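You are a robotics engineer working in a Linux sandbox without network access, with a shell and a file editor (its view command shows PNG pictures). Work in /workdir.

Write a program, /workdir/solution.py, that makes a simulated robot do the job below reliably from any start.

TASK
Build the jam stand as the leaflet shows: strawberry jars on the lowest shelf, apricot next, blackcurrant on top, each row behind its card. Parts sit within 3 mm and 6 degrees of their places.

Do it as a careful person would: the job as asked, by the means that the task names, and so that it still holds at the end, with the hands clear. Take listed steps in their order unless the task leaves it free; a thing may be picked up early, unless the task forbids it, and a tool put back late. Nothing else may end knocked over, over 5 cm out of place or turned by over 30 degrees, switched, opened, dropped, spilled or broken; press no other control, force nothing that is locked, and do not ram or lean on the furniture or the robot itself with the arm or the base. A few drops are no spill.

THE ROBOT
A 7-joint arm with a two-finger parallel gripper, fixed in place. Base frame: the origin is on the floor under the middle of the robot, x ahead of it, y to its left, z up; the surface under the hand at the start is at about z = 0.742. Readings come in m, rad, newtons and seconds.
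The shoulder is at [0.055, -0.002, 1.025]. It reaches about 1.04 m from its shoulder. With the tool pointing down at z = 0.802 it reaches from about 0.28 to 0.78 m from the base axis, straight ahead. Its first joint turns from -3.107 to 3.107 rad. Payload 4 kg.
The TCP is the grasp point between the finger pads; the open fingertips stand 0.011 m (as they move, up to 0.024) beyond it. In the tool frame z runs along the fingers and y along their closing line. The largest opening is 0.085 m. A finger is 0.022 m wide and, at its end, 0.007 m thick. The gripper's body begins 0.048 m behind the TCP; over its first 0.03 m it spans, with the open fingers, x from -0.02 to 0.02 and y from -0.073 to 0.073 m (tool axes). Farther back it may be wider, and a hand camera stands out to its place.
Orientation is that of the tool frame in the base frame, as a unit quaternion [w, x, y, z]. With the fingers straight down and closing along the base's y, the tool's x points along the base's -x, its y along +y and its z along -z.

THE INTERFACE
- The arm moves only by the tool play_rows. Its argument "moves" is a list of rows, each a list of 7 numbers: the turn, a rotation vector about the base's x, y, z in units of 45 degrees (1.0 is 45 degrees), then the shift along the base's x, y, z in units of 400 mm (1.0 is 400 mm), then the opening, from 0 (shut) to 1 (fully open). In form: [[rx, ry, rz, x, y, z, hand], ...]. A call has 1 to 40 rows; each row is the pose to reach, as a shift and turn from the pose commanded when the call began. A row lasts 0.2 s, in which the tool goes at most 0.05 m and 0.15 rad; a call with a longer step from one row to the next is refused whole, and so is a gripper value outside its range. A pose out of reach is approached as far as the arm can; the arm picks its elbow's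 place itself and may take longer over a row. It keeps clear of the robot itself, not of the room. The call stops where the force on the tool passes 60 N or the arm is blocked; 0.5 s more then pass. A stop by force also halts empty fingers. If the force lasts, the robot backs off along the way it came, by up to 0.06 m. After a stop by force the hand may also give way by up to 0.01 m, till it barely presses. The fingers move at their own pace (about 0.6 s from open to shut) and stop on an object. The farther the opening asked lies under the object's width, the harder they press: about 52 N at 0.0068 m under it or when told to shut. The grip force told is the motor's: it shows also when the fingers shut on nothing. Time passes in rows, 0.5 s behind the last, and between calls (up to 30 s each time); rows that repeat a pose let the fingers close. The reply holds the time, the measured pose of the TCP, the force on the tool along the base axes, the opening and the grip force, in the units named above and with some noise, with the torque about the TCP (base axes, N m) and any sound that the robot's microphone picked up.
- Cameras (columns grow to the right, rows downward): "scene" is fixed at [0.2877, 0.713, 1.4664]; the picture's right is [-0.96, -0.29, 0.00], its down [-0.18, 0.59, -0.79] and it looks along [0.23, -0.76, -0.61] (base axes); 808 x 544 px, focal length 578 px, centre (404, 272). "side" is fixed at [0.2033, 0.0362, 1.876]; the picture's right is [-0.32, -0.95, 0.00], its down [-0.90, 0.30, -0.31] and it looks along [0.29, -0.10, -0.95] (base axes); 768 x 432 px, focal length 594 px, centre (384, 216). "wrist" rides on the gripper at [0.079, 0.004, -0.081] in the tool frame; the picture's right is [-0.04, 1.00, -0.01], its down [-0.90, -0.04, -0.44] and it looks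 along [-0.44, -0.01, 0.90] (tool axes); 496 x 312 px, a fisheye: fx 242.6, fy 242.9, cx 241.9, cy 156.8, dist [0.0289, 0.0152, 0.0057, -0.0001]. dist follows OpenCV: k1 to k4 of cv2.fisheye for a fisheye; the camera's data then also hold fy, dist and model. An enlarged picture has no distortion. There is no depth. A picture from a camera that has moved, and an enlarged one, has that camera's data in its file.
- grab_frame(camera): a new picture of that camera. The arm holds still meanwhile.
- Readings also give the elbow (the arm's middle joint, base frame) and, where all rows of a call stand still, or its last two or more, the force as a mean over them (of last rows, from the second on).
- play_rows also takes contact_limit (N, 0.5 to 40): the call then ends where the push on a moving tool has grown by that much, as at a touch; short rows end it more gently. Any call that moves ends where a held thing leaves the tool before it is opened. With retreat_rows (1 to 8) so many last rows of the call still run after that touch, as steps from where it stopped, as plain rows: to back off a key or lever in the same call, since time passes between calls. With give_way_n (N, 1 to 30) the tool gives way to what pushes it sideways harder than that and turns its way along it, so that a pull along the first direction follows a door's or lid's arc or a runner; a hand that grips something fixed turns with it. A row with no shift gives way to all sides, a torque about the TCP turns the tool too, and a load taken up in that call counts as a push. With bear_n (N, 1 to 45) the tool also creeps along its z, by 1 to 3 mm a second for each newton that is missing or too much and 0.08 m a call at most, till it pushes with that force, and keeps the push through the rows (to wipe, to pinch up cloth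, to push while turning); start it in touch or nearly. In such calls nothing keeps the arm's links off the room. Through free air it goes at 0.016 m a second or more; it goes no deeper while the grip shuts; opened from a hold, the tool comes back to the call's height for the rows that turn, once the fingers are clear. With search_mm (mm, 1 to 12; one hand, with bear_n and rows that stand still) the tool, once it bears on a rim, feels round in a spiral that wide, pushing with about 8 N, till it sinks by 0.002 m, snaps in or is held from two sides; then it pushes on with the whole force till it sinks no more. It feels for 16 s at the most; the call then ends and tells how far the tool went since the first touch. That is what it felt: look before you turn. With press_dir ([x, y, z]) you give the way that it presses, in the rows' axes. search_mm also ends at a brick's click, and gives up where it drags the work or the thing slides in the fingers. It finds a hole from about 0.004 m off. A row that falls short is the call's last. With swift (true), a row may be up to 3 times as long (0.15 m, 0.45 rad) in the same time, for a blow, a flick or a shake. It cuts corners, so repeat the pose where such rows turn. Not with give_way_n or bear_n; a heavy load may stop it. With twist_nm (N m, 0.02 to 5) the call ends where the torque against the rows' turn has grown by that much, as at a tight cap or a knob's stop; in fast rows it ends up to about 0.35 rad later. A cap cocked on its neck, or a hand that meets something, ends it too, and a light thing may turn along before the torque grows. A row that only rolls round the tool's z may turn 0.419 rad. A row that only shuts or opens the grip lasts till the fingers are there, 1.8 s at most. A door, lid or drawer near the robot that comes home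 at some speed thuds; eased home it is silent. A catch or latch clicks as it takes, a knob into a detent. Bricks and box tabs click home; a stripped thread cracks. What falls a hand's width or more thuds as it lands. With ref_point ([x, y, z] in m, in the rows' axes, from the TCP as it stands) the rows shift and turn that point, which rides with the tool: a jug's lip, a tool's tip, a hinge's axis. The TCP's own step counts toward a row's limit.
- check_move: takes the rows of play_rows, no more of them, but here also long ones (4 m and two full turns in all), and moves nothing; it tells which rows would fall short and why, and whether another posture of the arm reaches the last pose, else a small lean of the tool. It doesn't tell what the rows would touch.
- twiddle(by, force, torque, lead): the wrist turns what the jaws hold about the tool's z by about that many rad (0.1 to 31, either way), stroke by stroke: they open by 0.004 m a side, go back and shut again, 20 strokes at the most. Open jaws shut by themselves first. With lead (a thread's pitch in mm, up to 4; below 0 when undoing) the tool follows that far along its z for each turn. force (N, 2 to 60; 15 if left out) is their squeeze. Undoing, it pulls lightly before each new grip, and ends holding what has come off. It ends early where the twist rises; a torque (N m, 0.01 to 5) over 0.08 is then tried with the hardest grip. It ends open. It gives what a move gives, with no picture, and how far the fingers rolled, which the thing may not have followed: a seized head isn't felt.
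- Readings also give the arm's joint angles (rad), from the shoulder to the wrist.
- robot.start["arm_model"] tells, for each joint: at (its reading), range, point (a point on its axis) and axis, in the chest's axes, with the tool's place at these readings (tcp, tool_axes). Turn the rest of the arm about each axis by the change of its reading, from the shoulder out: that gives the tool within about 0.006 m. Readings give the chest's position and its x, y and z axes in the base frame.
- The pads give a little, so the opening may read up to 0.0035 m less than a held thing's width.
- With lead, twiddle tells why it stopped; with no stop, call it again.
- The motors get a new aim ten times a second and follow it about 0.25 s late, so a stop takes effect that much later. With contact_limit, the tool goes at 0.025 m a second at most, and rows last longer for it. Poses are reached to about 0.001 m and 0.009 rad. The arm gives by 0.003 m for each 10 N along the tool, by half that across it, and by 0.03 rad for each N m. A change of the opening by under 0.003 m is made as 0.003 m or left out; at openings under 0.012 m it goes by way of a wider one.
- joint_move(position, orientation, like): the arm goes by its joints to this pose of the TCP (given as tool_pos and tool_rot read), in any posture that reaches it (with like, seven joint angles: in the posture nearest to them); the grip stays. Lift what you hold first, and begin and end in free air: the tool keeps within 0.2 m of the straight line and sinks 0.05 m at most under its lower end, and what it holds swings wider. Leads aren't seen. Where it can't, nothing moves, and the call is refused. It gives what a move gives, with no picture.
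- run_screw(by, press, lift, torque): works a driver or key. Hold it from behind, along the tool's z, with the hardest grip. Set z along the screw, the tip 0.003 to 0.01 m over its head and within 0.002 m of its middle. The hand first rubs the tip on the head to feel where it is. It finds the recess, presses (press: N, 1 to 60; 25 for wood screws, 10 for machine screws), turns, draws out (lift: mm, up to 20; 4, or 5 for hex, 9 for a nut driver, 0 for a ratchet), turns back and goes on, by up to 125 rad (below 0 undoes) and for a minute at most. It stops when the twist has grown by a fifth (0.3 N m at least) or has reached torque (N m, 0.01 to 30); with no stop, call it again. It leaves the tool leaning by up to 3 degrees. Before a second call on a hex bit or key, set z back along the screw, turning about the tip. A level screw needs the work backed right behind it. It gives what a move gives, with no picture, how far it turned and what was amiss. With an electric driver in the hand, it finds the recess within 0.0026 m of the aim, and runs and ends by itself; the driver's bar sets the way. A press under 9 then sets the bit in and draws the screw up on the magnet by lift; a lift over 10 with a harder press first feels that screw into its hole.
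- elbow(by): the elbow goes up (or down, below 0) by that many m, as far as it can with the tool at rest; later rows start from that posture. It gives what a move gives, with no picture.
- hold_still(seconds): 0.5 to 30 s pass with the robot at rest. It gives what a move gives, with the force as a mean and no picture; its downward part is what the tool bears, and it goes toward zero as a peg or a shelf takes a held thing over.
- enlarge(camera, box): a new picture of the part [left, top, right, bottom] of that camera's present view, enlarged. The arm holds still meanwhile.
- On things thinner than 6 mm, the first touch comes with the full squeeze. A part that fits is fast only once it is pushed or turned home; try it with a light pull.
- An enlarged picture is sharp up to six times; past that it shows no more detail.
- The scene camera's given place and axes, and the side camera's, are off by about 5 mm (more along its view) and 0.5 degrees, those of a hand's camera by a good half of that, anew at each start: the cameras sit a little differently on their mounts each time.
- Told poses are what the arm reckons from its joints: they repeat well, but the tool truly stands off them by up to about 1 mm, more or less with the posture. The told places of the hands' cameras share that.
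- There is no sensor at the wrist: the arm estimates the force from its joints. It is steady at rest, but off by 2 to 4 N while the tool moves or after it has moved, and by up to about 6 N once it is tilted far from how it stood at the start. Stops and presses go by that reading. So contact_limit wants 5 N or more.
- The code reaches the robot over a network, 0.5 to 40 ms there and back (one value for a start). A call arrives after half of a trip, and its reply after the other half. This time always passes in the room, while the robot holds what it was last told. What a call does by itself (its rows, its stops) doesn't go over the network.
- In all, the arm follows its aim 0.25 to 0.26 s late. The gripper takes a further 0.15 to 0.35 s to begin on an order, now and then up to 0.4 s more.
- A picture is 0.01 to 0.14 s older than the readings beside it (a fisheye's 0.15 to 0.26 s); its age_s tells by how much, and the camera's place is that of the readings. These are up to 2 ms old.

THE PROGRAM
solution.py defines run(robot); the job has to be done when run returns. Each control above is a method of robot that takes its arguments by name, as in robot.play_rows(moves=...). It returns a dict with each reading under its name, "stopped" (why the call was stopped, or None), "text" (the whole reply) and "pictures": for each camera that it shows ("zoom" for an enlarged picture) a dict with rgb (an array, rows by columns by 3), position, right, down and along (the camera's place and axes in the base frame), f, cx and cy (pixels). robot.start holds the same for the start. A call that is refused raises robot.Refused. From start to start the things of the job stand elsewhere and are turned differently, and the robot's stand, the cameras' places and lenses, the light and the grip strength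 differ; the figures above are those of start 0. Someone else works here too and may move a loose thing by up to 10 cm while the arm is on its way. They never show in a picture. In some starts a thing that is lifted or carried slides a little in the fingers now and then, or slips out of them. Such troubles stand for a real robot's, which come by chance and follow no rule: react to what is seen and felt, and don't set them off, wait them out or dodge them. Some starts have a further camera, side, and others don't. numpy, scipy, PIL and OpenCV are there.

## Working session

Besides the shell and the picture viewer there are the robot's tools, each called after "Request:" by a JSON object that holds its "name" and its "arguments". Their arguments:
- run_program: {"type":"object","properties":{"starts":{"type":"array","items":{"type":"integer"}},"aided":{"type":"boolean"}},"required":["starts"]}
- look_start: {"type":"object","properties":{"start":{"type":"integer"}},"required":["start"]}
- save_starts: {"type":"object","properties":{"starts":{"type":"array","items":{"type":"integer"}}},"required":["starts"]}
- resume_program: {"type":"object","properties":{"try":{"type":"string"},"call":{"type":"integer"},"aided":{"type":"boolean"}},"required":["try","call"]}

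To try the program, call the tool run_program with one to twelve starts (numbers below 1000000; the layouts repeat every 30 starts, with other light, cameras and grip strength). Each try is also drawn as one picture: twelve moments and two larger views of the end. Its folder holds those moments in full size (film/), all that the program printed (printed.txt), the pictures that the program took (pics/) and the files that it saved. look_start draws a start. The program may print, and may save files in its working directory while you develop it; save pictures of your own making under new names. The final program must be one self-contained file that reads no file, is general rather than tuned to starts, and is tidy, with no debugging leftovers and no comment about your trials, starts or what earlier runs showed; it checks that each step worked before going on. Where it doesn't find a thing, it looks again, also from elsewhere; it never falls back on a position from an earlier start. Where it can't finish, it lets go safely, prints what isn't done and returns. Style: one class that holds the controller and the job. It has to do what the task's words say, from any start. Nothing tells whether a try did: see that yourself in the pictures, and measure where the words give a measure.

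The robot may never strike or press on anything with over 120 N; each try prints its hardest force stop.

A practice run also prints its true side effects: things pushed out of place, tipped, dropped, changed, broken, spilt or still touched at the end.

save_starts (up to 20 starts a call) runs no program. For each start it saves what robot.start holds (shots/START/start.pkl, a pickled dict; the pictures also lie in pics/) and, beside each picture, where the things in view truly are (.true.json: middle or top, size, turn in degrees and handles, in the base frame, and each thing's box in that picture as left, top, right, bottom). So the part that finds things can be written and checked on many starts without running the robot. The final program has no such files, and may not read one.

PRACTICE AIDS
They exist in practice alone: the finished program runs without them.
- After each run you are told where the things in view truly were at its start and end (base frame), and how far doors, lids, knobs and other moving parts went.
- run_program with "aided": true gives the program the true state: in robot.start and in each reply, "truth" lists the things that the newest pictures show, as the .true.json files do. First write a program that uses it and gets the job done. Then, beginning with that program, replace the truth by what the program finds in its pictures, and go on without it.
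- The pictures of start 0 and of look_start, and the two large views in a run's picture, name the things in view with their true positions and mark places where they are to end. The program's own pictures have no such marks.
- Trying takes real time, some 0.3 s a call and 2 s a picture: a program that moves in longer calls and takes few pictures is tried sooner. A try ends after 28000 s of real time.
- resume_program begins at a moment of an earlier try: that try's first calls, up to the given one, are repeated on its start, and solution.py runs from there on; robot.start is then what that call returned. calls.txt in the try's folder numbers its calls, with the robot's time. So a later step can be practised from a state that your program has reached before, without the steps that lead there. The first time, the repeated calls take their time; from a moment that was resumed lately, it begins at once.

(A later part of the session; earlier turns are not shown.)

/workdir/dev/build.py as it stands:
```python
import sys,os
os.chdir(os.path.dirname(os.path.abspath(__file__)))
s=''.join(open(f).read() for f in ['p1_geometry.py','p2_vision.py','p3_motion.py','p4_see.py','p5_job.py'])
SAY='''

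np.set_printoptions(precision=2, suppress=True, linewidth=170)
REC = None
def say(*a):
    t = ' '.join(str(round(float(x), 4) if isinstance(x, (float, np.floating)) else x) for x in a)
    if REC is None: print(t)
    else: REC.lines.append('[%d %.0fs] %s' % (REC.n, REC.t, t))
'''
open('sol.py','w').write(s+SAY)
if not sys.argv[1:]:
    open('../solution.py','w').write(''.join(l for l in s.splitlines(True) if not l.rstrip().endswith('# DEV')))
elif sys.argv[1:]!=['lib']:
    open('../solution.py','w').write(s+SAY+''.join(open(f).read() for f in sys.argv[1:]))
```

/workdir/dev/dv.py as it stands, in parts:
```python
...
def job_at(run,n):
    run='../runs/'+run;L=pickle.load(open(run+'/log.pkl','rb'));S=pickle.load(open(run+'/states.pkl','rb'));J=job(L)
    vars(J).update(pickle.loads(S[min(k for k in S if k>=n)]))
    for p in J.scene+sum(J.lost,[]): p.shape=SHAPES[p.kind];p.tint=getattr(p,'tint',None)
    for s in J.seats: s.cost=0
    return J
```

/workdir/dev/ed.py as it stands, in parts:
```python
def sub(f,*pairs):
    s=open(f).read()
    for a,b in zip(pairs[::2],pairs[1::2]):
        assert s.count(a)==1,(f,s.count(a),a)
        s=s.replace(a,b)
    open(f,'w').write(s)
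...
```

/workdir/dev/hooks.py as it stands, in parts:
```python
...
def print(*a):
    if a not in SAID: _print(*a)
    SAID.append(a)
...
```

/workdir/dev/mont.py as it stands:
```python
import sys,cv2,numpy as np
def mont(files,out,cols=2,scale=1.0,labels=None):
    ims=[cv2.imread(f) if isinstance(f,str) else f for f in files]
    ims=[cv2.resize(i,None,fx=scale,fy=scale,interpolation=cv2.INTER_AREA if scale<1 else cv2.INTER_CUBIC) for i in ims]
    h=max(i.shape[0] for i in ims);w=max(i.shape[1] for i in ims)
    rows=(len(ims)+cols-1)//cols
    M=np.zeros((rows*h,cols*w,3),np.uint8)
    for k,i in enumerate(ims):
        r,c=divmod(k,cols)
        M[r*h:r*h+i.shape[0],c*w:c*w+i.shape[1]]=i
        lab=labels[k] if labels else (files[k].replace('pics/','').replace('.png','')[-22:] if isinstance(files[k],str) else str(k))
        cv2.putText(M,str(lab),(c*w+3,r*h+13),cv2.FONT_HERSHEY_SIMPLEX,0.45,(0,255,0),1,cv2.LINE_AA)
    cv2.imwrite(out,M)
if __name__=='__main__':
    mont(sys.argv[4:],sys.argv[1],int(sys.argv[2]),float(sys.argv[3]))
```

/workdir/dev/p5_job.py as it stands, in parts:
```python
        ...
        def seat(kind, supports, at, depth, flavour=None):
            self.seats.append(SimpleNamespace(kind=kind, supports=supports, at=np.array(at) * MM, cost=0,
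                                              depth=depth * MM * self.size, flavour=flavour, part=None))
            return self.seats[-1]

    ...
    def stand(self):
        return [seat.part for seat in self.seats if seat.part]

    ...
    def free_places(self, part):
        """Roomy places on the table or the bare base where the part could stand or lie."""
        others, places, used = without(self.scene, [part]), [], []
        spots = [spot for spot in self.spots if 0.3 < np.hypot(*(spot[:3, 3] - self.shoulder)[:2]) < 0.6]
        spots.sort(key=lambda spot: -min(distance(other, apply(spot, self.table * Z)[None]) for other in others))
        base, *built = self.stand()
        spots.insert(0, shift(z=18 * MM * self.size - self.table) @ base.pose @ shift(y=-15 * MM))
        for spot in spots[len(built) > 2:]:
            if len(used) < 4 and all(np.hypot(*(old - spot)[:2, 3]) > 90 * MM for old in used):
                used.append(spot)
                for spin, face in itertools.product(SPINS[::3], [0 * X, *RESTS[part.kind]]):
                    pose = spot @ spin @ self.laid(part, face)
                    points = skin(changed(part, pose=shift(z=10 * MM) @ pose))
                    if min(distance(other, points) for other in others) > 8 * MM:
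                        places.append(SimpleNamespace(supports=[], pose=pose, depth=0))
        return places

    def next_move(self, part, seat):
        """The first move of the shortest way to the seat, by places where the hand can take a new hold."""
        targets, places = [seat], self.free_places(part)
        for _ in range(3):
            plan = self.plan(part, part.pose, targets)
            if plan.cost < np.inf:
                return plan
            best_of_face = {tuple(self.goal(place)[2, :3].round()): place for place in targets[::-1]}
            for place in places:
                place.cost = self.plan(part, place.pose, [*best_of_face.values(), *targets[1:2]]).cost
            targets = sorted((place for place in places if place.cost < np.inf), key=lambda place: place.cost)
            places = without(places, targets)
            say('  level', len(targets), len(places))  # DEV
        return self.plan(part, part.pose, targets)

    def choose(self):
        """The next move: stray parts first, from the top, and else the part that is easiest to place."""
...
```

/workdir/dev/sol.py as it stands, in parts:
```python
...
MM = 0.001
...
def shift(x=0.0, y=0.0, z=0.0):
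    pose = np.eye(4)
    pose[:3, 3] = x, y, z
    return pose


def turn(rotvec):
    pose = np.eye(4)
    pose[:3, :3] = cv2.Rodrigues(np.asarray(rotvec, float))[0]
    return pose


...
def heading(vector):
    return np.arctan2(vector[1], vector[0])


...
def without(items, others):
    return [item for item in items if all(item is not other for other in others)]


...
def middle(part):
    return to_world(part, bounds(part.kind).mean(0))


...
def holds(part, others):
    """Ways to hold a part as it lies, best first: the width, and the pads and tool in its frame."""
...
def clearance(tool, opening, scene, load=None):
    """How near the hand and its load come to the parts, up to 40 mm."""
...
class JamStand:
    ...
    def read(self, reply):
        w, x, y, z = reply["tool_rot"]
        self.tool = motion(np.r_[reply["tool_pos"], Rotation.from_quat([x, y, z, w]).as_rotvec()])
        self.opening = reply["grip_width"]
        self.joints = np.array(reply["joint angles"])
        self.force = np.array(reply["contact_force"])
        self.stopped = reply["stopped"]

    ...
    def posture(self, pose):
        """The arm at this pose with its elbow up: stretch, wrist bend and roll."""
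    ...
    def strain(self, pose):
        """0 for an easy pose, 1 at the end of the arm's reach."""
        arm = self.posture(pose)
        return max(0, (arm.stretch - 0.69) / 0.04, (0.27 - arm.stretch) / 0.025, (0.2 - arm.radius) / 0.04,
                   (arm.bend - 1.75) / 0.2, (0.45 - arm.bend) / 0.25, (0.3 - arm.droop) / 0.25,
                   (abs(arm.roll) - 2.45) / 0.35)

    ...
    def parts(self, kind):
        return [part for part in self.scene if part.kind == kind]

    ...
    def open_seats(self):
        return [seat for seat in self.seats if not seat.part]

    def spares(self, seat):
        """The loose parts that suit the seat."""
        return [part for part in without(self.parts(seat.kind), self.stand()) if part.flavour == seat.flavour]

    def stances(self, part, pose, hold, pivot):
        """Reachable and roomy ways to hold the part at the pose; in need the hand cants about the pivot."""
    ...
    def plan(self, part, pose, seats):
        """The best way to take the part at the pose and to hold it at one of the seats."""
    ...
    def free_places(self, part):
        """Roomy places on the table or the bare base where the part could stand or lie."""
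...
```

```bash
cd /workdir/dev && export OMP_NUM_THREADS=1 OPENBLAS_NUM_THREADS=1 && python3 build.py lib && grep -n "TROUBLE\|level\|seat cost" ../runs/020_start44/trace.txt | head -20
cat > dj2.py <<'E'
from dv import *
sol.say=print
J=job_at('020_start44',int(sys.argv[1]))
print([ (s.kind,bool(s.part)) for s in J.seats[:4]])
for p in J.parts('side'):
    print('side',(middle(p)*1000).round(),p.pose[:3,:3].round(2).tolist(),p.misses)
    if p.misses:
        H=list(holds(p,without(J.scene,[p])))
        ok=[h for h in H if J.stances(p,p.pose,h,h.pads)]
        print(len(H),len(ok))
        for h in H:
            tool=p.pose@h.grasp;a=J.posture(tool)
            print((h.pads*1000).round(),round(h.cost,1),'tz',tool[:3,2].round(2),'strain %.2f'%J.strain(tool),{k:round(float(v),2) for k,v in vars(a).items()},'room %.1f'%(1000*clearance(tool,h.width,without(J.scene,[p]))), h in ok if False else any(h is o for o in ok))
        print(len(J.free_places(p)))
E
python3 dj2.py 100
```

```text
24:[24 29s] side None seat cost 0.68 [ 0.   17.94 45.31] pitch 1
36:[46 94s] side None seat cost 1.65 [ 0.   17.94 45.31] pitch 10
42:[61 118s] TROUBLE the side is not in the hand as it should be
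70:[100 207s]   level 18 22
71:[100 207s]   level 0 22
72:[100 207s]   level 0 22
73:[100 207s] TROUBLE the hand can't get at the side
98:[126 271s]   level 18 22
99:[126 271s]   level 0 22
100:[126 271s]   level 0 22
101:[126 271s] TROUBLE the hand can't get at the side
126:[151 328s]   level 18 22
127:[151 328s]   level 0 22
128:[151 328s]   level 0 22
129:[151 328s] TROUBLE the hand can't get at the side
154:[176 383s]   level 18 22
155:[176 383s]   level 0 22
156:[176 383s]   level 0 22
157:[176 383s] TROUBLE the hand can't get at the side
182:[201 439s]   level 18 22
[('base', True), ('side', True), ('side', False), ('shelf', False)]
side [373. 410. 793.] [[0.36, -0.93, -0.0], [0.93, 0.36, -0.0], [0.0, 0.0, 1.0]] 0
```

```bash
cd /workdir/dev && export OMP_NUM_THREADS=1 OPENBLAS_NUM_THREADS=1 && python3 dj2.py 101 | cut -c1-220
```

```text
[('base', True), ('side', True), ('side', False), ('shelf', False)]
side [373. 410. 793.] [[0.36, -0.93, -0.0], [0.93, 0.36, -0.0], [0.0, 0.0, 1.0]] 0
side [257. 312. 747.] [[-0.0, 0.5, -0.86], [-0.0, -0.86, -0.5], [-1.0, -0.0, 0.0]] 1
54 30
[ 0. 57. 72.] 12.0 tz [-0.  0. -1.] strain 0.71 {'stretch': 0.32, 'radius': 0.32, 'bend': 0.27, 'droop': 0.27, 'roll': -0.36} room 40.0 True
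[ 0. 57. 72.] 12.0 tz [-0.  0. -1.] strain 0.94 {'stretch': 0.32, 'radius': 0.32, 'bend': 0.27, 'droop': 0.27, 'roll': 2.78} room 40.0 True
[ 0. 57. 72.] 12.5 tz [-0.15 -0.09 -0.98] strain 0.00 {'stretch': 0.38, 'radius': 0.37, 'bend': 0.55, 'droop': 0.55, 'roll': -0.22} room 40.0 True
[ 0. 57. 72.] 12.5 tz [ 0.15  0.09 -0.98] strain 1.49 {'stretch': 0.27, 'radius': 0.27, 'bend': 0.08, 'droop': -0.02, 'roll': 0.84} room 40.0 False
[ 0. 57. 72.] 12.5 tz [ 0.15  0.09 -0.98] strain 1.49 {'stretch': 0.27, 'radius': 0.27, 'bend': 0.08, 'droop': -0.02, 'roll': -2.3} room 40.0 False
[ 0. 57. 72.] 12.5 tz [-0.15 -0.09 -0.98] strain 1.35 {'stretch': 0.38, 'radius': 0.37, 'bend': 0.55, 'droop': 0.55, 'roll': 2.92} room 40.0 True
[ 0. 57. 72.] 13.1 tz [-0.3  -0.17 -0.94] strain 0.00 {'stretch': 0.43, 'radius': 0.42, 'bend': 0.8, 'droop': 0.8, 'roll': -0.17} room 36.0 True
[ 0. 57. 72.] 13.1 tz [ 0.3   0.17 -0.94] strain 2.66 {'stretch': 0.23, 'radius': 0.22, 'bend': 0.41, 'droop': -0.37, 'roll': -0.08} room 40.0 False
[ 0. 57. 72.] 13.1 tz [ 0.3   0.17 -0.94] strain 2.66 {'stretch': 0.23, 'radius': 0.22, 'bend': 0.41, 'droop': -0.37, 'roll': 3.06} room 40.0 False
[ 0. 57. 72.] 13.1 tz [-0.3  -0.17 -0.94] strain 1.50 {'stretch': 0.43, 'radius': 0.42, 'bend': 0.8, 'droop': 0.8, 'roll': 2.97} room 40.0 False
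[ 0. 57. 72.] 13.9 tz [-0.43 -0.25 -0.87] strain 0.00 {'stretch': 0.47, 'radius': 0.47, 'bend': 1.04, 'droop': 1.03, 'roll': -0.14} room 30.5 True
[ 0. 57. 72.] 13.9 tz [ 0.43  0.25 -0.87] strain 4.24 {'stretch': 0.18, 'radius': 0.18, 'bend': 0.84, 'droop': -0.76, 'roll': -0.31} room 40.0 False
[ 0. 57. 72.] 13.9 tz [ 0.43  0.25 -0.87] strain 4.24 {'stretch': 0.18, 'radius': 0.18, 'bend': 0.84, 'droop': -0.76, 'roll': 2.83} room 40.0 False
[ 0. 57. 72.] 13.9 tz [-0.43 -0.25 -0.87] strain 1.57 {'stretch': 0.47, 'radius': 0.47, 'bend': 1.04, 'droop': 1.03, 'roll': 3.0} room 40.0 False
[  0. -17.  27.] 14.0 tz [-0. -0. -1.] strain 0.06 {'stretch': 0.4, 'radius': 0.39, 'bend': 0.44, 'droop': 0.44, 'roll': -2.07} room 35.4 True
[  0. -17.  27.] 14.0 tz [-0. -0. -1.] strain 0.06 {'stretch': 0.4, 'radius': 0.39, 'bend': 0.44, 'droop': 0.44, 'roll': 1.07} room 35.4 True
[  0. -17.  27.] 14.5 tz [-0.09  0.15 -0.98] strain 0.40 {'stretch': 0.37, 'radius': 0.37, 'bend': 0.35, 'droop': 0.31, 'roll': -1.48} room 39.2 True
[  0. -17.  27.] 14.5 tz [-0.09  0.15 -0.98] strain 0.40 {'stretch': 0.37, 'radius': 0.37, 'bend': 0.35, 'droop': 0.31, 'roll': 1.67} room 40.0 True
[ 0. 57. 72.] 14.9 tz [-0.56 -0.32 -0.77] strain 0.00 {'stretch': 0.52, 'radius': 0.52, 'bend': 1.26, 'droop': 1.25, 'roll': -0.13} room 29.7 True
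[ 0. 57. 72.] 14.9 tz [ 0.56  0.32 -0.77] strain 5.75 {'stretch': 0.15, 'radius': 0.15, 'bend': 1.32, 'droop': -1.14, 'roll': -0.59} room 40.0 False
[ 0. 57. 72.] 14.9 tz [ 0.56  0.32 -0.77] strain 5.75 {'stretch': 0.15, 'radius': 0.15, 'bend': 1.32, 'droop': -1.14, 'roll': 2.55} room 40.0 False
[ 0. 57. 72.] 14.9 tz [-0.56 -0.32 -0.77] strain 1.62 {'stretch': 0.52, 'radius': 0.52, 'bend': 1.26, 'droop': 1.25, 'roll': 3.02} room 29.8 False
[  0. -17.  27.] 15.1 tz [-0.17  0.3  -0.94] strain 0.36 {'stretch': 0.36, 'radius': 0.35, 'bend': 0.4, 'droop': 0.21, 'roll': -0.83} room 21.1 True
[  0. -17.  27.] 15.1 tz [-0.17  0.3  -0.94] strain 0.36 {'stretch': 0.36, 'radius': 0.35, 'bend': 0.4, 'droop': 0.21, 'roll': 2.32} room 40.0 True
[  0. -17.  27.] 15.9 tz [-0.25  0.43 -0.87] strain 0.60 {'stretch': 0.35, 'radius': 0.35, 'bend': 0.54, 'droop': 0.15, 'roll': -0.42} room 13.7 True
[  0. -17.  27.] 15.9 tz [ 0.25 -0.43 -0.87] strain 0.00 {'stretch': 0.49, 'radius': 0.49, 'bend': 1.0, 'droop': 0.91, 'roll': 0.47} room 8.1 True
[  0. -17.  27.] 15.9 tz [ 0.25 -0.43 -0.87] strain 0.64 {'stretch': 0.49, 'radius': 0.49, 'bend': 1.0, 'droop': 0.91, 'roll': -2.68} room 8.1 True
[  0. -17.  27.] 15.9 tz [-0.25  0.43 -0.87] strain 0.78 {'stretch': 0.35, 'radius': 0.35, 'bend': 0.54, 'droop': 0.15, 'roll': 2.72} room 40.0 True
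[  0. -75.  14.] 16.0 tz [-0. -0. -1.] strain 0.00 {'stretch': 0.44, 'radius': 0.43, 'bend': 0.54, 'droop': 0.54, 'roll': -2.17} room -7.4 False
[  0. -75.  14.] 16.0 tz [-0. -0. -1.] strain 0.00 {'stretch': 0.44, 'radius': 0.43, 'bend': 0.54, 'droop': 0.54, 'roll': 0.97} room -7.4 False
[ 0. 57. 72.] 16.0 tz [-0.66 -0.38 -0.64] strain 0.00 {'stretch': 0.56, 'radius': 0.56, 'bend': 1.51, 'droop': 1.49, 'roll': -0.12} room 26.9 True
[ 0. 57. 72.] 16.0 tz [ 0.66  0.38 -0.64] strain 5.86 {'stretch': 0.13, 'radius': 0.13, 'bend': 1.6, 'droop': -1.16, 'roll': -0.93} room 40.0 False
[ 0. 57. 72.] 16.0 tz [ 0.66  0.38 -0.64] strain 5.96 {'stretch': 0.14, 'radius': 0.13, 'bend': 1.63, 'droop': -1.19, 'roll': 2.18} room 40.0 False
[ 0. 57. 72.] 16.0 tz [-0.66 -0.38 -0.64] strain 1.64 {'stretch': 0.56, 'radius': 0.56, 'bend': 1.48, 'droop': 1.46, 'roll': 3.02} room 17.2 False
[  0. -75.  14.] 16.5 tz [-0.09  0.15 -0.98] strain 0.16 {'stretch': 0.41, 'radius': 0.41, 'bend': 0.41, 'droop': 0.38, 'roll': -1.7} room -5.0 False
[  0. -75.  14.] 16.5 tz [-0.09  0.15 -0.98] strain 0.16 {'stretch': 0.41, 'radius': 0.41, 'bend': 0.41, 'droop': 0.38, 'roll': 1.44} room -5.0 False
[  0. -17.  27.] 16.9 tz [-0.32  0.56 -0.77] strain 0.66 {'stretch': 0.35, 'radius': 0.35, 'bend': 0.71, 'droop': 0.13, 'roll': -0.19} room 12.4 True
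[  0. -17.  27.] 16.9 tz [ 0.32 -0.56 -0.77] strain 0.00 {'stretch': 0.52, 'radius': 0.52, 'bend': 1.19, 'droop': 1.06, 'roll': 0.41} room 3.4 True
[  0. -17.  27.] 16.9 tz [ 0.32 -0.56 -0.77] strain 0.82 {'stretch': 0.52, 'radius': 0.52, 'bend': 1.19, 'droop': 1.06, 'roll': -2.74} room 3.4 True
[  0. -17.  27.] 16.9 tz [-0.32  0.56 -0.77] strain 1.44 {'stretch': 0.35, 'radius': 0.35, 'bend': 0.71, 'droop': 0.13, 'roll': 2.95} room 32.4 True
[  0. -75.  14.] 17.1 tz [-0.17  0.3  -0.94] strain 0.24 {'stretch': 0.38, 'radius': 0.38, 'bend': 0.41, 'droop': 0.24, 'roll': -1.05} room 1.1 True
[  0. -75.  14.] 17.1 tz [-0.17  0.3  -0.94] strain 0.24 {'stretch': 0.38, 'radius': 0.38, 'bend': 0.41, 'droop': 0.24, 'roll': 2.09} room 1.1 True
[  0. -75.  14.] 17.9 tz [-0.25  0.43 -0.87] strain 0.67 {'stretch': 0.37, 'radius': 0.37, 'bend': 0.53, 'droop': 0.13, 'roll': -0.56} room 7.2 True
[  0. -75.  14.] 17.9 tz [-0.25  0.43 -0.87] strain 0.67 {'stretch': 0.37, 'radius': 0.37, 'bend': 0.53, 'droop': 0.13, 'roll': 2.58} room 7.2 True
[  0. -17.  27.] 18.0 tz [-0.38  0.66 -0.64] strain 0.39 {'stretch': 0.35, 'radius': 0.35, 'bend': 0.89, 'droop': 0.2, 'roll': -0.11} room 12.3 True
[  0. -17.  27.] 18.0 tz [ 0.38 -0.66 -0.64] strain 0.00 {'stretch': 0.55, 'radius': 0.55, 'bend': 1.41, 'droop': 1.23, 'roll': 0.39} room 3.4 True
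[  0. -17.  27.] 18.0 tz [ 0.38 -0.66 -0.64] strain 0.92 {'stretch': 0.56, 'radius': 0.55, 'bend': 1.38, 'droop': 1.21, 'roll': -2.77} room 3.4 True
[  0. -17.  27.] 18.0 tz [-0.38  0.66 -0.64] strain 1.84 {'stretch': 0.36, 'radius': 0.35, 'bend': 0.88, 'droop': 0.17, 'roll': 3.1} room 16.7 False
[  0. -75.  14.] 18.9 tz [ 0.32 -0.56 -0.77] strain 0.00 {'stretch': 0.58, 'radius': 0.58, 'bend': 1.34, 'droop': 1.22, 'roll': 0.44} room -5.8 False
[  0. -75.  14.] 18.9 tz [ 0.32 -0.56 -0.77] strain 0.70 {'stretch': 0.58, 'radius': 0.58, 'bend': 1.34, 'droop': 1.22, 'roll': -2.7} room -2.6 False
[  0. -75.  14.] 18.9 tz [-0.32  0.56 -0.77] strain 1.21 {'stretch': 0.36, 'radius': 0.36, 'bend': 0.7, 'droop': 0.07, 'roll': 2.87} room 13.1 True
[  0. -75.  14.] 20.0 tz [ 0.38 -0.66 -0.64] strain 0.00 {'stretch': 0.61, 'radius': 0.61, 'bend': 1.57, 'droop': 1.4, 'roll': 0.44} room -8.9 False
[  0. -75.  14.] 20.0 tz [ 0.38 -0.66 -0.64] strain 0.76 {'stretch': 0.61, 'radius': 0.61, 'bend': 1.55, 'droop': 1.38, 'roll': -2.72} room -2.3 False
[  0. -75.  14.] 20.0 tz [-0.38  0.66 -0.64] strain 1.72 {'stretch': 0.36, 'radius': 0.36, 'bend': 0.87, 'droop': 0.05, 'roll': 3.05} room 13.8 False
40
```

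```bash
cd /workdir/dev && export OMP_NUM_THREADS=1 OPENBLAS_NUM_THREADS=1 && cat ed.py && cp -r /workdir/dev/p[1-5]*.py old3/../old1/ 2>/dev/null; mkdir -p old4 && cp p[1-5]*.py old4/ && python3 - <<'E'
s=open('p5_job.py').read()
a='''        base, *built = self.stand()
        spots.insert(0, shift(z=18 * MM * self.size - self.table) @ base.pose @ shift(y=-15 * MM))
        for spot in spots[len(built) > 2:]:
            if len(used) < 4 and all('''
b='''        base, *built = self.stand()
        spots[:0] = [shift(z=18 * MM * self.size - self.table) @ base.pose @ shift(y=-15 * MM),
                     shift(*middle(part)[:2]) @ turn(heading(middle(part) - self.shoulder) * Z)]
        for spot in spots[len(built) > 2:]:
            if len(used) < 5 and all('''
assert a in s
open('p5_job.py','w').write(s.replace(a,b))
E
python3 build.py lib && cat > dj3.py <<'E'
from dv import *
sol.say=print
J=job_at(sys.argv[1],int(sys.argv[2]))
for k in range(4):
    t=time.time();p=J.choose()
    print(p.part.kind,'cost %.1f'%p.cost,'seat' if p.seat.supports else ((p.seat.pose[:3,3]*1000).round(),p.seat.pose[2,:3].round(1)),(p.hold.pads*1000).round(),'%.0fs'%(time.time()-t))
    if p.seat.supports: break
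    p.part.pose=p.seat.pose
E
python3 dj3.py 020_start44 101; cat mc.py
```

```text
def sub(f,*pairs):
    s=open(f).read()
    for a,b in zip(pairs[::2],pairs[1::2]):
        assert s.count(a)==1,(f,s.count(a),a)
        s=s.replace(a,b)
    open(f,'w').write(s)
def between(f,a,b,new):
    s=open(f).read();i=s.index(a);j=s.index(b,i+1) if b else len(s)
    open(f,'w').write(s[:i]+new+s[j:])
  level 20 24
  level 0 24
  level 0 24
# Monte Carlo: lay a part down near its origin and let the planner try to seat it
from dv import *
import re
sol.say=lambda *a:None
rng=np.random.default_rng(int(sys.argv[1]))
for kind in sys.argv[2:]:
    res=[];t0=time.time()
    for run in ['011_start0','011_start1','012_start2','013_start3','013_start4','013_start5','013_start6','013_start7','012_start8','013_start9']:
        ns=[int(l.split()[0][1:]) for l in open(f'../runs/{run}/trace.txt') if f'] {kind} ' in l and ' seat cost' in l]
        for rep in range(2):
            J=job_at(run,ns[rng.integers(len(ns))]+1);seat=J.open_seats()[0];p=J.spares(seat)[0];p.misses=1;others=without(J.scene,[p]);c=middle(p)
            while 1:
                q=c[:2]+rng.normal(size=2)*.06;p.pose=shift(*q)@turn(rng.uniform(0,7)*Z)@J.laid(p,FACES[kind][rng.integers(len(FACES[kind]))])
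                if min(min(distance(o,skin(p)),distance(p,skin(o))) for o in others)>MM and np.hypot(*(q-J.shoulder[:2]))>.25: break
            if kind in ROUND: p.pose=p.pose@turn(heading(p.pose[2])*Z)
            st='';r=np.hypot(*(q-J.shoulder[:2]));gap=min(distance(o,skin(p)) for o in others)
            for k in range(7):
                try: pl=J.choose()
                except Trouble: st+='X(r%.2f g%d)'%(r,gap*1000);break
                pl.part.pose=J.goal(pl.seat);pl.seat.part=pl.part
                if pl.part is not p: st+='o'
                elif pl.seat.supports: st+='S';break
                else: st+='u' if upright(p.pose) else 'l'
            res.append(st)
    print(kind,'%.0fs'%(time.time()-t0),*res,flush=True)Traceback (most recent call last):
  File "/workdir/dev/dj3.py", line 5, in <module>
    t=time.time();p=J.choose()
                    ~~~~~~~~^^
  File "/workdir/dev/sol.py", line 1350, in choose
    raise Trouble(f"the hand can't get at the {first.kind}")
sol.Trouble: the hand can't get at the side
```

```bash
cd /workdir/dev && export OMP_NUM_THREADS=1 OPENBLAS_NUM_THREADS=1 && cat > dj4.py <<'E'
from dv import *
sol.say=print
J=job_at('020_start44',101)
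seat=J.open_seats()[0];p=J.spares(seat)[0]
pl=J.free_places(p)
for a in pl: a.cost=0
for a in pl: a.c=J.plan(p,a.pose,[seat]).cost
up=[a for a in pl if a.c<np.inf]
for a in pl:
    s=''
    if a.c==np.inf: s=[i for i,u in enumerate(up) if J.plan(p,a.pose,[u]).cost<np.inf]
    print((a.pose[:3,3]*1000).round(),a.pose[2,:3].round(),'%.1f'%a.c,s)
print([i for i,u in enumerate(up) if J.plan(p,p.pose,[u]).cost<np.inf])
E
timeout 550 python3 dj4.py
```

```text
[415. 498. 757.] [0. 0. 1.] 1.2 
[399. 455. 764.] [-1.  0.  0.] inf []
[432. 540. 764.] [ 1.  0. -0.] inf []
[415. 498. 757.] [ 0. -0.  1.] 1.4 
[415. 498. 757.] [-0. -0.  1.] 1.7 
[415. 498. 757.] [-0. -0.  1.] 1.7 
[432. 540. 764.] [-1. -0. -0.] inf []
[399. 455. 764.] [ 1. -0.  0.] inf []
[415. 498. 757.] [-0.  0.  1.] 1.6 
[415. 498. 757.] [0. 0. 1.] 1.2 
[457. 516. 764.] [ 1.  0. -0.] inf []
[257. 312. 740.] [0. 0. 1.] 1.2 
[233. 273. 747.] [-1.  0.  0.] inf []
[281. 350. 747.] [1. 0. 0.] inf []
[257. 312. 740.] [0. 0. 1.] 1.3 
[267. 267. 747.] [-1.  0.  0.] inf [1, 8, 9, 12, 15, 16, 18, 19]
[247. 356. 747.] [1. 0. 0.] inf []
[257. 312. 740.] [0. 0. 1.] 1.5 
[296. 287. 747.] [-1.  0.  0.] inf [1, 8, 9, 12, 13, 15, 16, 19]
[218. 336. 747.] [1. 0. 0.] inf [1, 4, 7, 8, 11, 12, 13, 15, 17, 18, 19]
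[257. 312. 740.] [0. 0. 1.] 1.7 
[302. 322. 747.] [-1.  0.  0.] inf []
[212. 301. 747.] [1. 0. 0.] inf [4, 7, 8, 12, 13, 15, 17, 18, 19]
[257. 312. 740.] [0. 0. 1.] 1.7 
[281. 350. 747.] [-1.  0.  0.] inf []
[233. 273. 747.] [1. 0. 0.] inf []
[257. 312. 740.] [0. 0. 1.] 1.6 
[247. 356. 747.] [-1.  0.  0.] inf [1, 5, 8, 9, 11, 12, 13, 15, 16, 17, 18, 19]
[267. 267. 747.] [1. 0. 0.] inf []
[257. 312. 740.] [0. 0. 1.] 1.6 
[218. 336. 747.] [-1.  0.  0.] inf [1, 5, 8, 9, 11, 12, 13, 15, 16, 17, 18, 19]
[296. 287. 747.] [1. 0. 0.] inf [1, 4, 7, 8, 11, 12, 13, 15, 17, 18, 19]
[257. 312. 740.] [0. 0. 1.] 1.2 
[212. 301. 747.] [-1.  0.  0.] inf []
[302. 322. 747.] [1. 0. 0.] inf []
[347. 304. 740.] [0. 0. 1.] 1.3 
[357. 349. 747.] [1. 0. 0.] inf []
[347. 304. 740.] [0. 0. 1.] 1.5 
[371. 265. 747.] [-1.  0.  0.] inf [1, 5, 8, 9, 11, 12, 13, 15, 16, 17, 18, 19]
[347. 304. 740.] [0. 0. 1.] 1.7 
[347. 304. 740.] [0. 0. 1.] 1.6 
[522. 356. 740.] [0. 0. 1.] 1.5 
[522. 356. 740.] [0. 0. 1.] 1.6 
[565. 339. 747.] [1. 0. 0.] inf [4, 7, 8, 11, 12, 15, 17, 18, 19]
[]
```

```bash
cd /workdir/dev && export OMP_NUM_THREADS=1 OPENBLAS_NUM_THREADS=1 && python3 - <<'E'
from ed import *
sub('p5_job.py','''            for place in places:
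                place.cost = self.plan(part, place.pose, [*best_of_face.values(), *targets[1:2]]).cost
''','''            for tried in ([*best_of_face.values(), *targets[1:2]], targets):
                for place in places:
                    place.cost = self.plan(part, place.pose, tried).cost
                if any(place.cost < np.inf for place in places):
                    break
''')
E
python3 build.py lib && timeout 560 python3 dj3.py 020_start44 101
```

```text
  level 20 24
  level 9 15
side cost 36.5 (array([296., 287., 747.]), array([-1.,  0.,  0.])) [ 0. 57. 72.] 21s
  level 20 24
side cost 21.1 (array([347., 304., 740.]), array([0., 0., 1.])) [ 0. 57. 72.] 9s
side cost 1.5 seat [ 0. 18. 45.] 1s
```

```bash
cd /workdir/dev && cat hooks.py drop.py build.py; ls ../runs | tail -30 | tr '\n' ' '; ls ../runs/020_start45 ; grep -h "TROUBLE" ../runs/01[1-8]*/trace.txt | sed 's/.*TROUBLE//' | sort | uniq -c | sort -rn
```

```text
# ======================= development recorder (not part of the final program)
import pickle, traceback, time as _time
class Rec:
    def __init__(s, robot):
        s._r = robot; s.start = robot.start; s.Refused = robot.Refused; s.log = []; s.lines = []; s.states = {}; s.n = 0; s.t = 0; s._add('start', {}, robot.start)
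    def _add(s, name, kw, r):
        q = dict(r); q['pictures'] = {c: {**p, 'rgb': None} for c, p in r['pictures'].items()}
        s.t = r.get('time', s.t); s.truth = r.get('truth')
        s.log.append((name, kw, q))
    def __getattr__(s, name):
        def call(**kw):
            r = getattr(s._r, name)(**kw); s.n += 1; s._add(name, kw, r); return r
        return call
_look = JamStand.look
def look(self, *a, **k):
    v = _look(self, *a, **k)
    REC.states[REC.n] = pickle.dumps({k: x for k, x in vars(self).items() if k not in ('robot', 'views', 'backdrop')})
    return v
JamStand.look = look
_run = run
_print = print; SAID = []
def print(*a):
    if a not in SAID: _print(*a)
    SAID.append(a)
def run(robot):
    global REC
    REC = Rec(robot); t0 = _time.time()
    try: _run(REC)
    except Exception: print(traceback.format_exc()[-500:])
    pickle.dump(REC.log, open('log.pkl', 'wb')); pickle.dump(REC.states, open('states.pkl', 'wb'))
    open('trace.txt', 'w').write('\n'.join(REC.lines) + '\n')
    print('real %.0f cpu %.0f' % (_time.time() - t0, _time.process_time()))

# ======================= development: drop parts on purpose
COUNTS = {'side': 2, 'shelf': 3, 'jar': 9, 'card': 3, 'post': 2, 'sign': 1}
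NDROP = 3
def dice(self):
    global RNG, TODO, SLIDE
    if 'RNG' not in globals():
        RNG = np.random.default_rng(int(abs(sum(self.robot.start['pictures']['scene']['position'])) * 1e6))
        TODO = {k: int(RNG.integers(COUNTS[k])) for k in RNG.permutation(list(COUNTS))[:NDROP]}
        SLIDE = {k: int(RNG.integers(2)) for k in ('side', 'post') if k not in TODO}
def due(self, table):
    k = self.load.part.kind
    return table.get(k) == sum(p.kind == k for p in self.stand()) and table.pop(k) >= 0
_travel, _lift = JamStand.travel, JamStand.lift
def lift(self):
    dice(self)
    if due(self, SLIDE):
        g = self.grip; d = RNG.uniform(15, 32); self.set_grip(self.opening + 0.005)
        say('DROP slide', self.load.part.kind, round(d)); a = self.aim
        self.slide(shift(z=d * MM) @ self.aim); self.set_grip(g)
    return _lift(self)
def travel(self, pose):
    dice(self)
    if self.load and self.load.seat.supports and due(self, TODO):
        rows = self.route(pose); f = RNG.uniform(0, 0.8) ** 2
        self.play(rows[:max(1, int(len(rows) * f))]); g = self.grip; self.check_load()
        say('DROP', self.load.part.kind, round(f, 2), self.tool[:3, 3] * 1000)
        self.grip = min(g + 0.016, 0.085); self.play(rows[max(1, int(len(rows) * f)):][:3]); self.set_grip(g)
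    return _travel(self, pose)
JamStand.travel, JamStand.lift = travel, lift
import sys,os
os.chdir(os.path.dirname(os.path.abspath(__file__)))
s=''.join(open(f).read() for f in ['p1_geometry.py','p2_vision.py','p3_motion.py','p4_see.py','p5_job.py'])
SAY='''

np.set_printoptions(precision=2, suppress=True, linewidth=170)
REC = None
def say(*a):
    t = ' '.join(str(round(float(x), 4) if isinstance(x, (float, np.floating)) else x) for x in a)
    if REC is None: print(t)
    else: REC.lines.append('[%d %.0fs] %s' % (REC.n, REC.t, t))
'''
open('sol.py','w').write(s+SAY)
if not sys.argv[1:]:
    open('../solution.py','w').write(''.join(l for l in s.splitlines(True) if not l.rstrip().endswith('# DEV')))
elif sys.argv[1:]!=['lib']:
    open('../solution.py','w').write(s+SAY+''.join(open(f).read() for f in sys.argv[1:]))
014_start13 014_start14 014_start15 015_start16 015_start18 015_start22 015_start24 015_start26 015_start28 016_start16 016_start18 016_start22 016_start26 016_start28 016_start29 017_start40 017_start41 017_start42 017_start43 017_start44 017_start45 018_start42 019_start40 019_start42 020_start41 020_start43 020_start44 020_start45 020_start47 020_start49 calls.txt
film
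film.png
log.pkl
pics
printed.txt
solution.py
states.pkl
trace.txt
     66  the arm could not get through
     38  the shelf did not go into its place
     36  the side did not go into its place
     33  the hand can't get at the side
     25  the hand can't get at the shelf
     17  the hand can't get at the post
     14  the side is not in the hand as it should be
     13  it found no way there; nothing moved
     12  the card is not in the hand as it should be
     10  the post is not in the hand as it should be
      9  the shelf is not in the hand as it should be
      6  the hand can't get at the card
      5  a post was not found
      4  the jar is not in the hand as it should be
      3  the jar is no longer where it was
      2  the shelf does not sit right
      2  the post did not go into its place
      2  a shelf was not found
      1  the post does not sit right
      1  the card is no longer where it was
      1  the card does not sit right
      1  the card did not go into its place
      1  a card was not found
```

```bash
cd /workdir/dev && python3 build.py && cat > lint.py <<'E'
import ast,re,collections
s=open('../solution.py').read();t=ast.parse(s)
print(len(s.splitlines()),'lines; DEV' ,s.count('DEV'),'say',len(re.findall(r'\bsay\(',s)))
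for i,l in enumerate(s.splitlines(),1):
    if len(l)>110: print(i,len(l),l.strip()[:70])
words=collections.Counter(re.findall(r'[A-Za-z_]\w*',s))
for n in ast.walk(t):
    if isinstance(n,(ast.FunctionDef,ast.ClassDef)) and words[n.name]<2: print('unused def',n.name)
    if isinstance(n,(ast.Import,ast.ImportFrom)):
        for a in n.names:
            if words[a.asname or a.name]<2: print('unused import',a.name)
    if isinstance(n,ast.FunctionDef):
        st={x.id for x in ast.walk(n) if isinstance(x,ast.Name) and isinstance(x.ctx,ast.Store)}|{a.arg for a in n.args.args}
        ld={x.id for x in ast.walk(n) if isinstance(x,ast.Name) and isinstance(x.ctx,ast.Load)}
        if st-ld-{'_','self'}: print('unused in',n.name,st-ld-{'_','self'})
for n in t.body:
    if isinstance(n,ast.Assign):
        for x in ast.walk(n.targets[0]):
            if isinstance(x,ast.Name) and words[x.id]<2: print('unused const',x.id)
E
python3 lint.py; cat p1_geometry.py
```

```text
1482 lines; DEV 0 say 0
988 112 chart, found = new_chart(views, np.min(places, 0) - reach, np.max(plac
995 119 poses += itertools.islice((guess.pose for guess, in likely if shows_ti
1293 113 spots.sort(key=lambda spot: -min(distance(other, apply(spot, self.tabl
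1376 111 """Takes the load clear of its place, even if it slides; a tall one ma
unused def __init__
"""Builds the jam stand: sides, shelves, jars, cards, posts and sign, in the leaflet's order.

Every part is a small model of boxes and cylinders. The models are matched to the edges in the
hand camera's pictures, which gives the parts' places, the kit's size, the table's height and
the camera's true mount. The same models keep the hand clear of everything. Each part is
measured again in the hand, set in by feel, and looked at once more when the hand has let go.

Poses are 4 x 4 matrices in metres. Shapes are drawn in millimetres for a base 250 mm wide.
"""
import contextlib
import functools
import itertools
from types import SimpleNamespace

import cv2
import numpy as np
from scipy import ndimage
from scipy.spatial.transform import Rotation

MM = 0.001
X, Y, Z = np.eye(3)
FULL_OPENING = 85 * MM


# ---------------------------------------------------------------------------------- poses

def shift(x=0.0, y=0.0, z=0.0):
    pose = np.eye(4)
    pose[:3, 3] = x, y, z
    return pose


def turn(rotvec):
    pose = np.eye(4)
    pose[:3, :3] = cv2.Rodrigues(np.asarray(rotvec, float))[0]
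    return pose


def motion(step):
    """The pose for three shifts followed by a rotation vector."""
    return shift(*step[:3]) @ turn(step[3:])


def inverse(pose):
    result = np.eye(4)
    result[:3, :3] = pose[:3, :3].T
    result[:3, 3] = -pose[:3, 3] @ pose[:3, :3]
    return result


def difference(start, end):
    """Shift and rotation vector from one pose to another, in their common axes."""
    spin = Rotation.from_matrix(end[:3, :3] @ start[:3, :3].T).as_rotvec()
    return np.r_[end[:3, 3] - start[:3, 3], spin]


def nudged(pose, step):
    """The pose shifted, and turned about its own origin, in the outer axes."""
    result = turn(step[3:]) @ pose
    result[:3, 3] = pose[:3, 3] + step[:3]
    return result


def apply(pose, points):
    return points @ pose[:3, :3].T + pose[:3, 3]


def unit(vectors):
    return vectors / (np.linalg.norm(vectors, axis=-1, keepdims=True) + 1e-12)


def wrap(angle):
    return (angle + np.pi) % (2 * np.pi) - np.pi


def heading(vector):
    return np.arctan2(vector[1], vector[0])


def swing(start, end):
    """The least rotation vector that takes one direction to another."""
    axis = np.cross(start, end)
    return unit(axis) * np.arctan2(np.linalg.norm(axis), start @ end)


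DOWN = turn(np.pi * Y)
HALF_TURN = turn(np.pi * Z)


# --------------------------------------------------------------------------------- shapes
# A shape has one row per block: round?, fill, middle, half sizes.
# The fill is 1 for a solid, -1 for a hollow and 2 for glass, whose edges do not show.

def box(x0, x1, y0, y1, z0, z1, fill=1):
    low, high = np.array([x0, y0, z0]) * MM, np.array([x1, y1, z1]) * MM
    return np.r_[0, fill, (low + high) / 2, abs(high - low) / 2]


def rod(x, y, radius, z0, z1, fill=1):
    return np.r_[1, box(x - radius, x + radius, y - radius, y + radius, z0, z1, fill)[1:]]


IN_RACK = [("post", (-95, 0, 5)), ("post", (-45, 0, 5)),
           ("card", (44, 22, 11)), ("card", (12, -22, 11)), ("card", (76, -22, 11))]
SHAPES = {
    "base": [box(-125, 125, -110, 110, 0, 18), box(-125, 125, 86, 110, 18, 32),
             *(box(x - 8.15, x + 8.15, -98.85, 82.85, 8, 18, -1) for x in (-103, 103)),
             *(rod(x, 98, 6.5, 8, 32, -1) for x in (-70, 70))],
    "side": [*(box(-7.35, 7.35, 60 * i - 90, 60 * i - 30, 0, 30 + 28 * i) for i in range(3)),
             *(rod(0, 60 * i - 60, 4, 30 + 28 * i, 41 + 28 * i) for i in range(3))],
    "shelf": [box(-118, 118, -29.1, 29.1, 0, 14), box(-28.7, 28.7, -25.1, -19.9, 4, 14, -1),
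              *(rod(x, 0, 4.7, 0, 14, -1) for x in (-103, 103)),
              *(rod(x, 5.5, 21, 5, 14, -1) for x in (-62, 0, 62))],
    "jar": [rod(0, 0, 18.6, 0, 30, 2), rod(0, 0, 19.8, 5.5, 19), rod(0, 0, 19.3, 30, 39.6)],
    "card": [box(-27.9, 27.9, -1.95, 1.95, 0, 28)],
    "post": [rod(0, 0, 6, 0, 170)],
    "post's top": [rod(0, 0, 5, 169.3, 170)],
    "sign": [box(-95, 95, -10.8, 10.8, 0, 42), *(rod(x, 0, 6.7, 0, 20, -1) for x in (-70, 70))],
    "rack": [box(-112.4, 112.4, -34, 34, 0, 22),
             *(rod(x, y, 6.7, z, 22, -1) if kind == "post" else
               box(x - 28.7, x + 28.7, y - 2.6, y + 2.6, z, 22, -1) for kind, (x, y, z) in IN_RACK)],
    "leaflet": [box(-210, 210, 0, 2, 0, 300)],
    "easel": [box(-210, 210, 0, 150, 0, 3)],
}
SHAPES = {kind: np.array(blocks) for kind, blocks in SHAPES.items()}


def fingertip(opening):
    """How far the fingertips stand beyond the TCP; the fingers swing on 57.5 mm links."""
    return np.sqrt(0.0575 ** 2 - (opening / 2 - 0.0057) ** 2) - 0.0332


@functools.cache
def hand_shape(opening):
    """Pads, finger links, body, camera and wrist in the tool frame."""
    half, tip = opening / 2 / MM, fingertip(opening) / MM
    finger = np.array([box(-11, 11, half, half + 7.5, tip - 38, tip),
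                       box(-8, 8, half + 7.5, half + 14.3, tip - 38, tip - 6),
                       box(-19.5, 19.5, half + 1, half + 14, tip - 52, tip - 38),
                       box(-14, 14, half + 14, half + 33, tip - 60, tip - 43),
                       box(-19.5, 19.5, half / 2 + 4, 70, -85, tip - 56)])
    return np.array([*finger, *(finger * [1, 1, 1, -1, 1, 1, 1, 1]),
                     box(-20, 20, -43, 43, -78, -48), rod(0, 0, 48, -340, -78),
                     box(62, 112, -24, 28, -120, -68), box(-62, 62, -24, 28, -135, -85)])


SHAPES["hand"] = hand_shape(FULL_OPENING)


def new_part(kind, pose, size):
    return SimpleNamespace(kind=kind, shape=SHAPES[kind], pose=pose, size=size,
                           tint=None, flavour=None, misses=0)


def changed(record, **changes):
    return SimpleNamespace(**{**vars(record), **changes})


def without(items, others):
    return [item for item in items if all(item is not other for other in others)]


def to_local(part, points):
    return apply(inverse(part.pose), points) / part.size


def to_world(part, points):
    return apply(part.pose, np.asarray(points) * part.size)


def block_distances(shape, points):
    """Signed distances of points (rows) from the blocks (columns) of a shape."""
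    offset = abs(points[:, None] - shape[:, 2:5])
    rods = shape[:, 0] > 0
    offset[:, rods, 0] = np.hypot(offset[:, rods, 0], offset[:, rods, 1])
    offset[:, rods, 1] = 0
    excess = offset - shape[:, 5:]
    return np.linalg.norm(np.maximum(excess, 0), axis=2) + np.minimum(excess.max(2), 0)


def material_between(shape, points, eye):
    """How much of the shape lies on the line from each point to the eye."""
    length = np.linalg.norm(eye - points, axis=1, keepdims=True)
    start = (points[:, None] - shape[:, 2:5]) / shape[:, 5:]
    way = ((eye - points) / length)[:, None] / shape[:, 5:] + 1e-9
    ends = np.stack([(-1 - start) / way, (1 - start) / way])
    enter, leave = ends.min(0).max(2), ends.max(0).min(2)
    a, b, c = ((p * q)[..., :2].sum(2) for p, q in ((way, way), (way, start), (start, start)))
    root = np.sqrt(np.maximum(b * b - a * (c - 1), 0))
    rods = shape[:, 0] > 0
    enter = np.where(rods, np.maximum(enter, (-b - root) / a), enter)
    leave = np.where(rods, np.minimum(leave, (-b + root) / a), leave)
    return np.maximum(np.minimum(leave, length) - np.maximum(enter, 0), 0) @ shape[:, 1]


def block_edges(shape, step):
    """Samples on all edges of all blocks: point, direction and two ways across it."""
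    samples = []
    for is_rod, _, *rest in shape:
        middle, half = np.reshape(rest, (2, 3))
        if is_rod:
            count = max(10, int(2 * np.pi * half[0] / step))
            for angle, end in itertools.product(np.arange(count) * 2 * np.pi / count, (-Z, Z)):
                out = np.cos(angle) * X + np.sin(angle) * Y
                samples.append([middle + half * (out + end), np.cross(Z, out), out, Z])
        else:
            for a, b, c in ((X, Y, Z), (Y, Z, X), (Z, X, Y)):
                count = int(2 * half @ a / step) + 1
                for t, u, v in itertools.product((2 * np.arange(count) + 1) / count - 1, (-b, b), (-c, c)):
                    samples.append([middle + half * (t * a + u + v), a, b, c])
    return np.array(samples)


@functools.cache
def wireframe(kind):
    """Points and directions on a shape's true edges, and on its rods' axes with their radii."""
    shape = SHAPES[kind]
    step = np.clip(shape[:, 5:].max() / 20, 2 * MM, 8 * MM)
    points, directions, first, second = block_edges(shape[shape[:, 1] < 2], step).swapaxes(0, 1)
    filled = sum((block_distances(shape, points + a * first + b * second) < 0) @ shape[:, 1] > 0
                 for a, b in itertools.product((-0.6 * MM, 0.6 * MM), repeat=2))
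    rows = np.c_[points, directions, np.zeros(len(points))][filled % 2 == 1].tolist()
    for _, _, x, y, z, radius, _, half in shape[(shape[:, :2] == 1).all(1)]:
        rows += [[x, y, height, *Z, hand * radius] for hand in (-1, 1)
                 for height in np.arange(z - half + step / 2, z + half, step)]
    return np.hsplit(np.array(rows), [3, 6])


def outline(part, eye):
    """Points and directions of a part's edges, with its rods' flanks as the eye sees them."""
    points, directions, radii = wireframe(part.kind)
    towards = (to_local(part, eye) - points) * [1, 1, 0]
    near = np.minimum(abs(radii) / (np.linalg.norm(towards, axis=1, keepdims=True) + 1e-9), 1)
    towards = unit(towards)
    flank = abs(radii) * near * towards + radii * np.sqrt(1 - near ** 2) * np.cross(Z, towards)
    return to_world(part, points + flank), directions @ part.pose[:3, :3].T


@functools.cache
def skeleton(kind):
    """Points that span the whole of a shape."""
    shape = SHAPES[kind]
    return np.r_[wireframe(kind)[0], block_edges(shape[shape[:, 1] > 0], 10 * MM)[:, 0]]


def skin(part):
    return to_world(part, skeleton(part.kind))


@functools.cache
def bounds(kind):
    return np.percentile(skeleton(kind), (0, 100), axis=0)


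def middle(part):
    return to_world(part, bounds(part.kind).mean(0))


def extent(part):
    """The radius of a ball round the part."""
    return np.linalg.norm(part.size * np.ptp(bounds(part.kind), axis=0)) / 2


def unhidden(points, eye, parts):
    """Which points the eye sees past the parts."""
    clear = np.ones(len(points), bool)
    rays = unit(points - eye)
    for part in parts:
        offset = middle(part) - eye
        near = clear & (offset @ offset - (rays @ offset) ** 2 < extent(part) ** 2)
        if near.any():
            depth = material_between(part.shape, to_local(part, points[near]), to_local(part, eye))
            clear[near] = depth < 0.6 * MM
    return clear


def distance(part, points):
    """The least distance of the points from the part, with its hollows taken as filled."""
    solid = part.shape[part.shape[:, 1] > 0]
    return part.size * block_distances(solid, to_local(part, points)).min(initial=np.inf)


def overlap(parts, others):
    """Whether any of the parts reaches deep into the material of any of the others."""
    for pair in itertools.product(parts, others):
        if np.linalg.norm(middle(pair[0]) - middle(pair[1])) < extent(pair[0]) + extent(pair[1]):
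            for a, b in (pair, pair[::-1]):
                gaps, solid = block_distances(a.shape, to_local(a, skin(b))), a.shape[:, 1] > 0
                if ((gaps[:, solid] < -3 * MM).any(1) & (gaps[:, ~solid] > 3 * MM).all(1)).any():
                    return True
    return False
```

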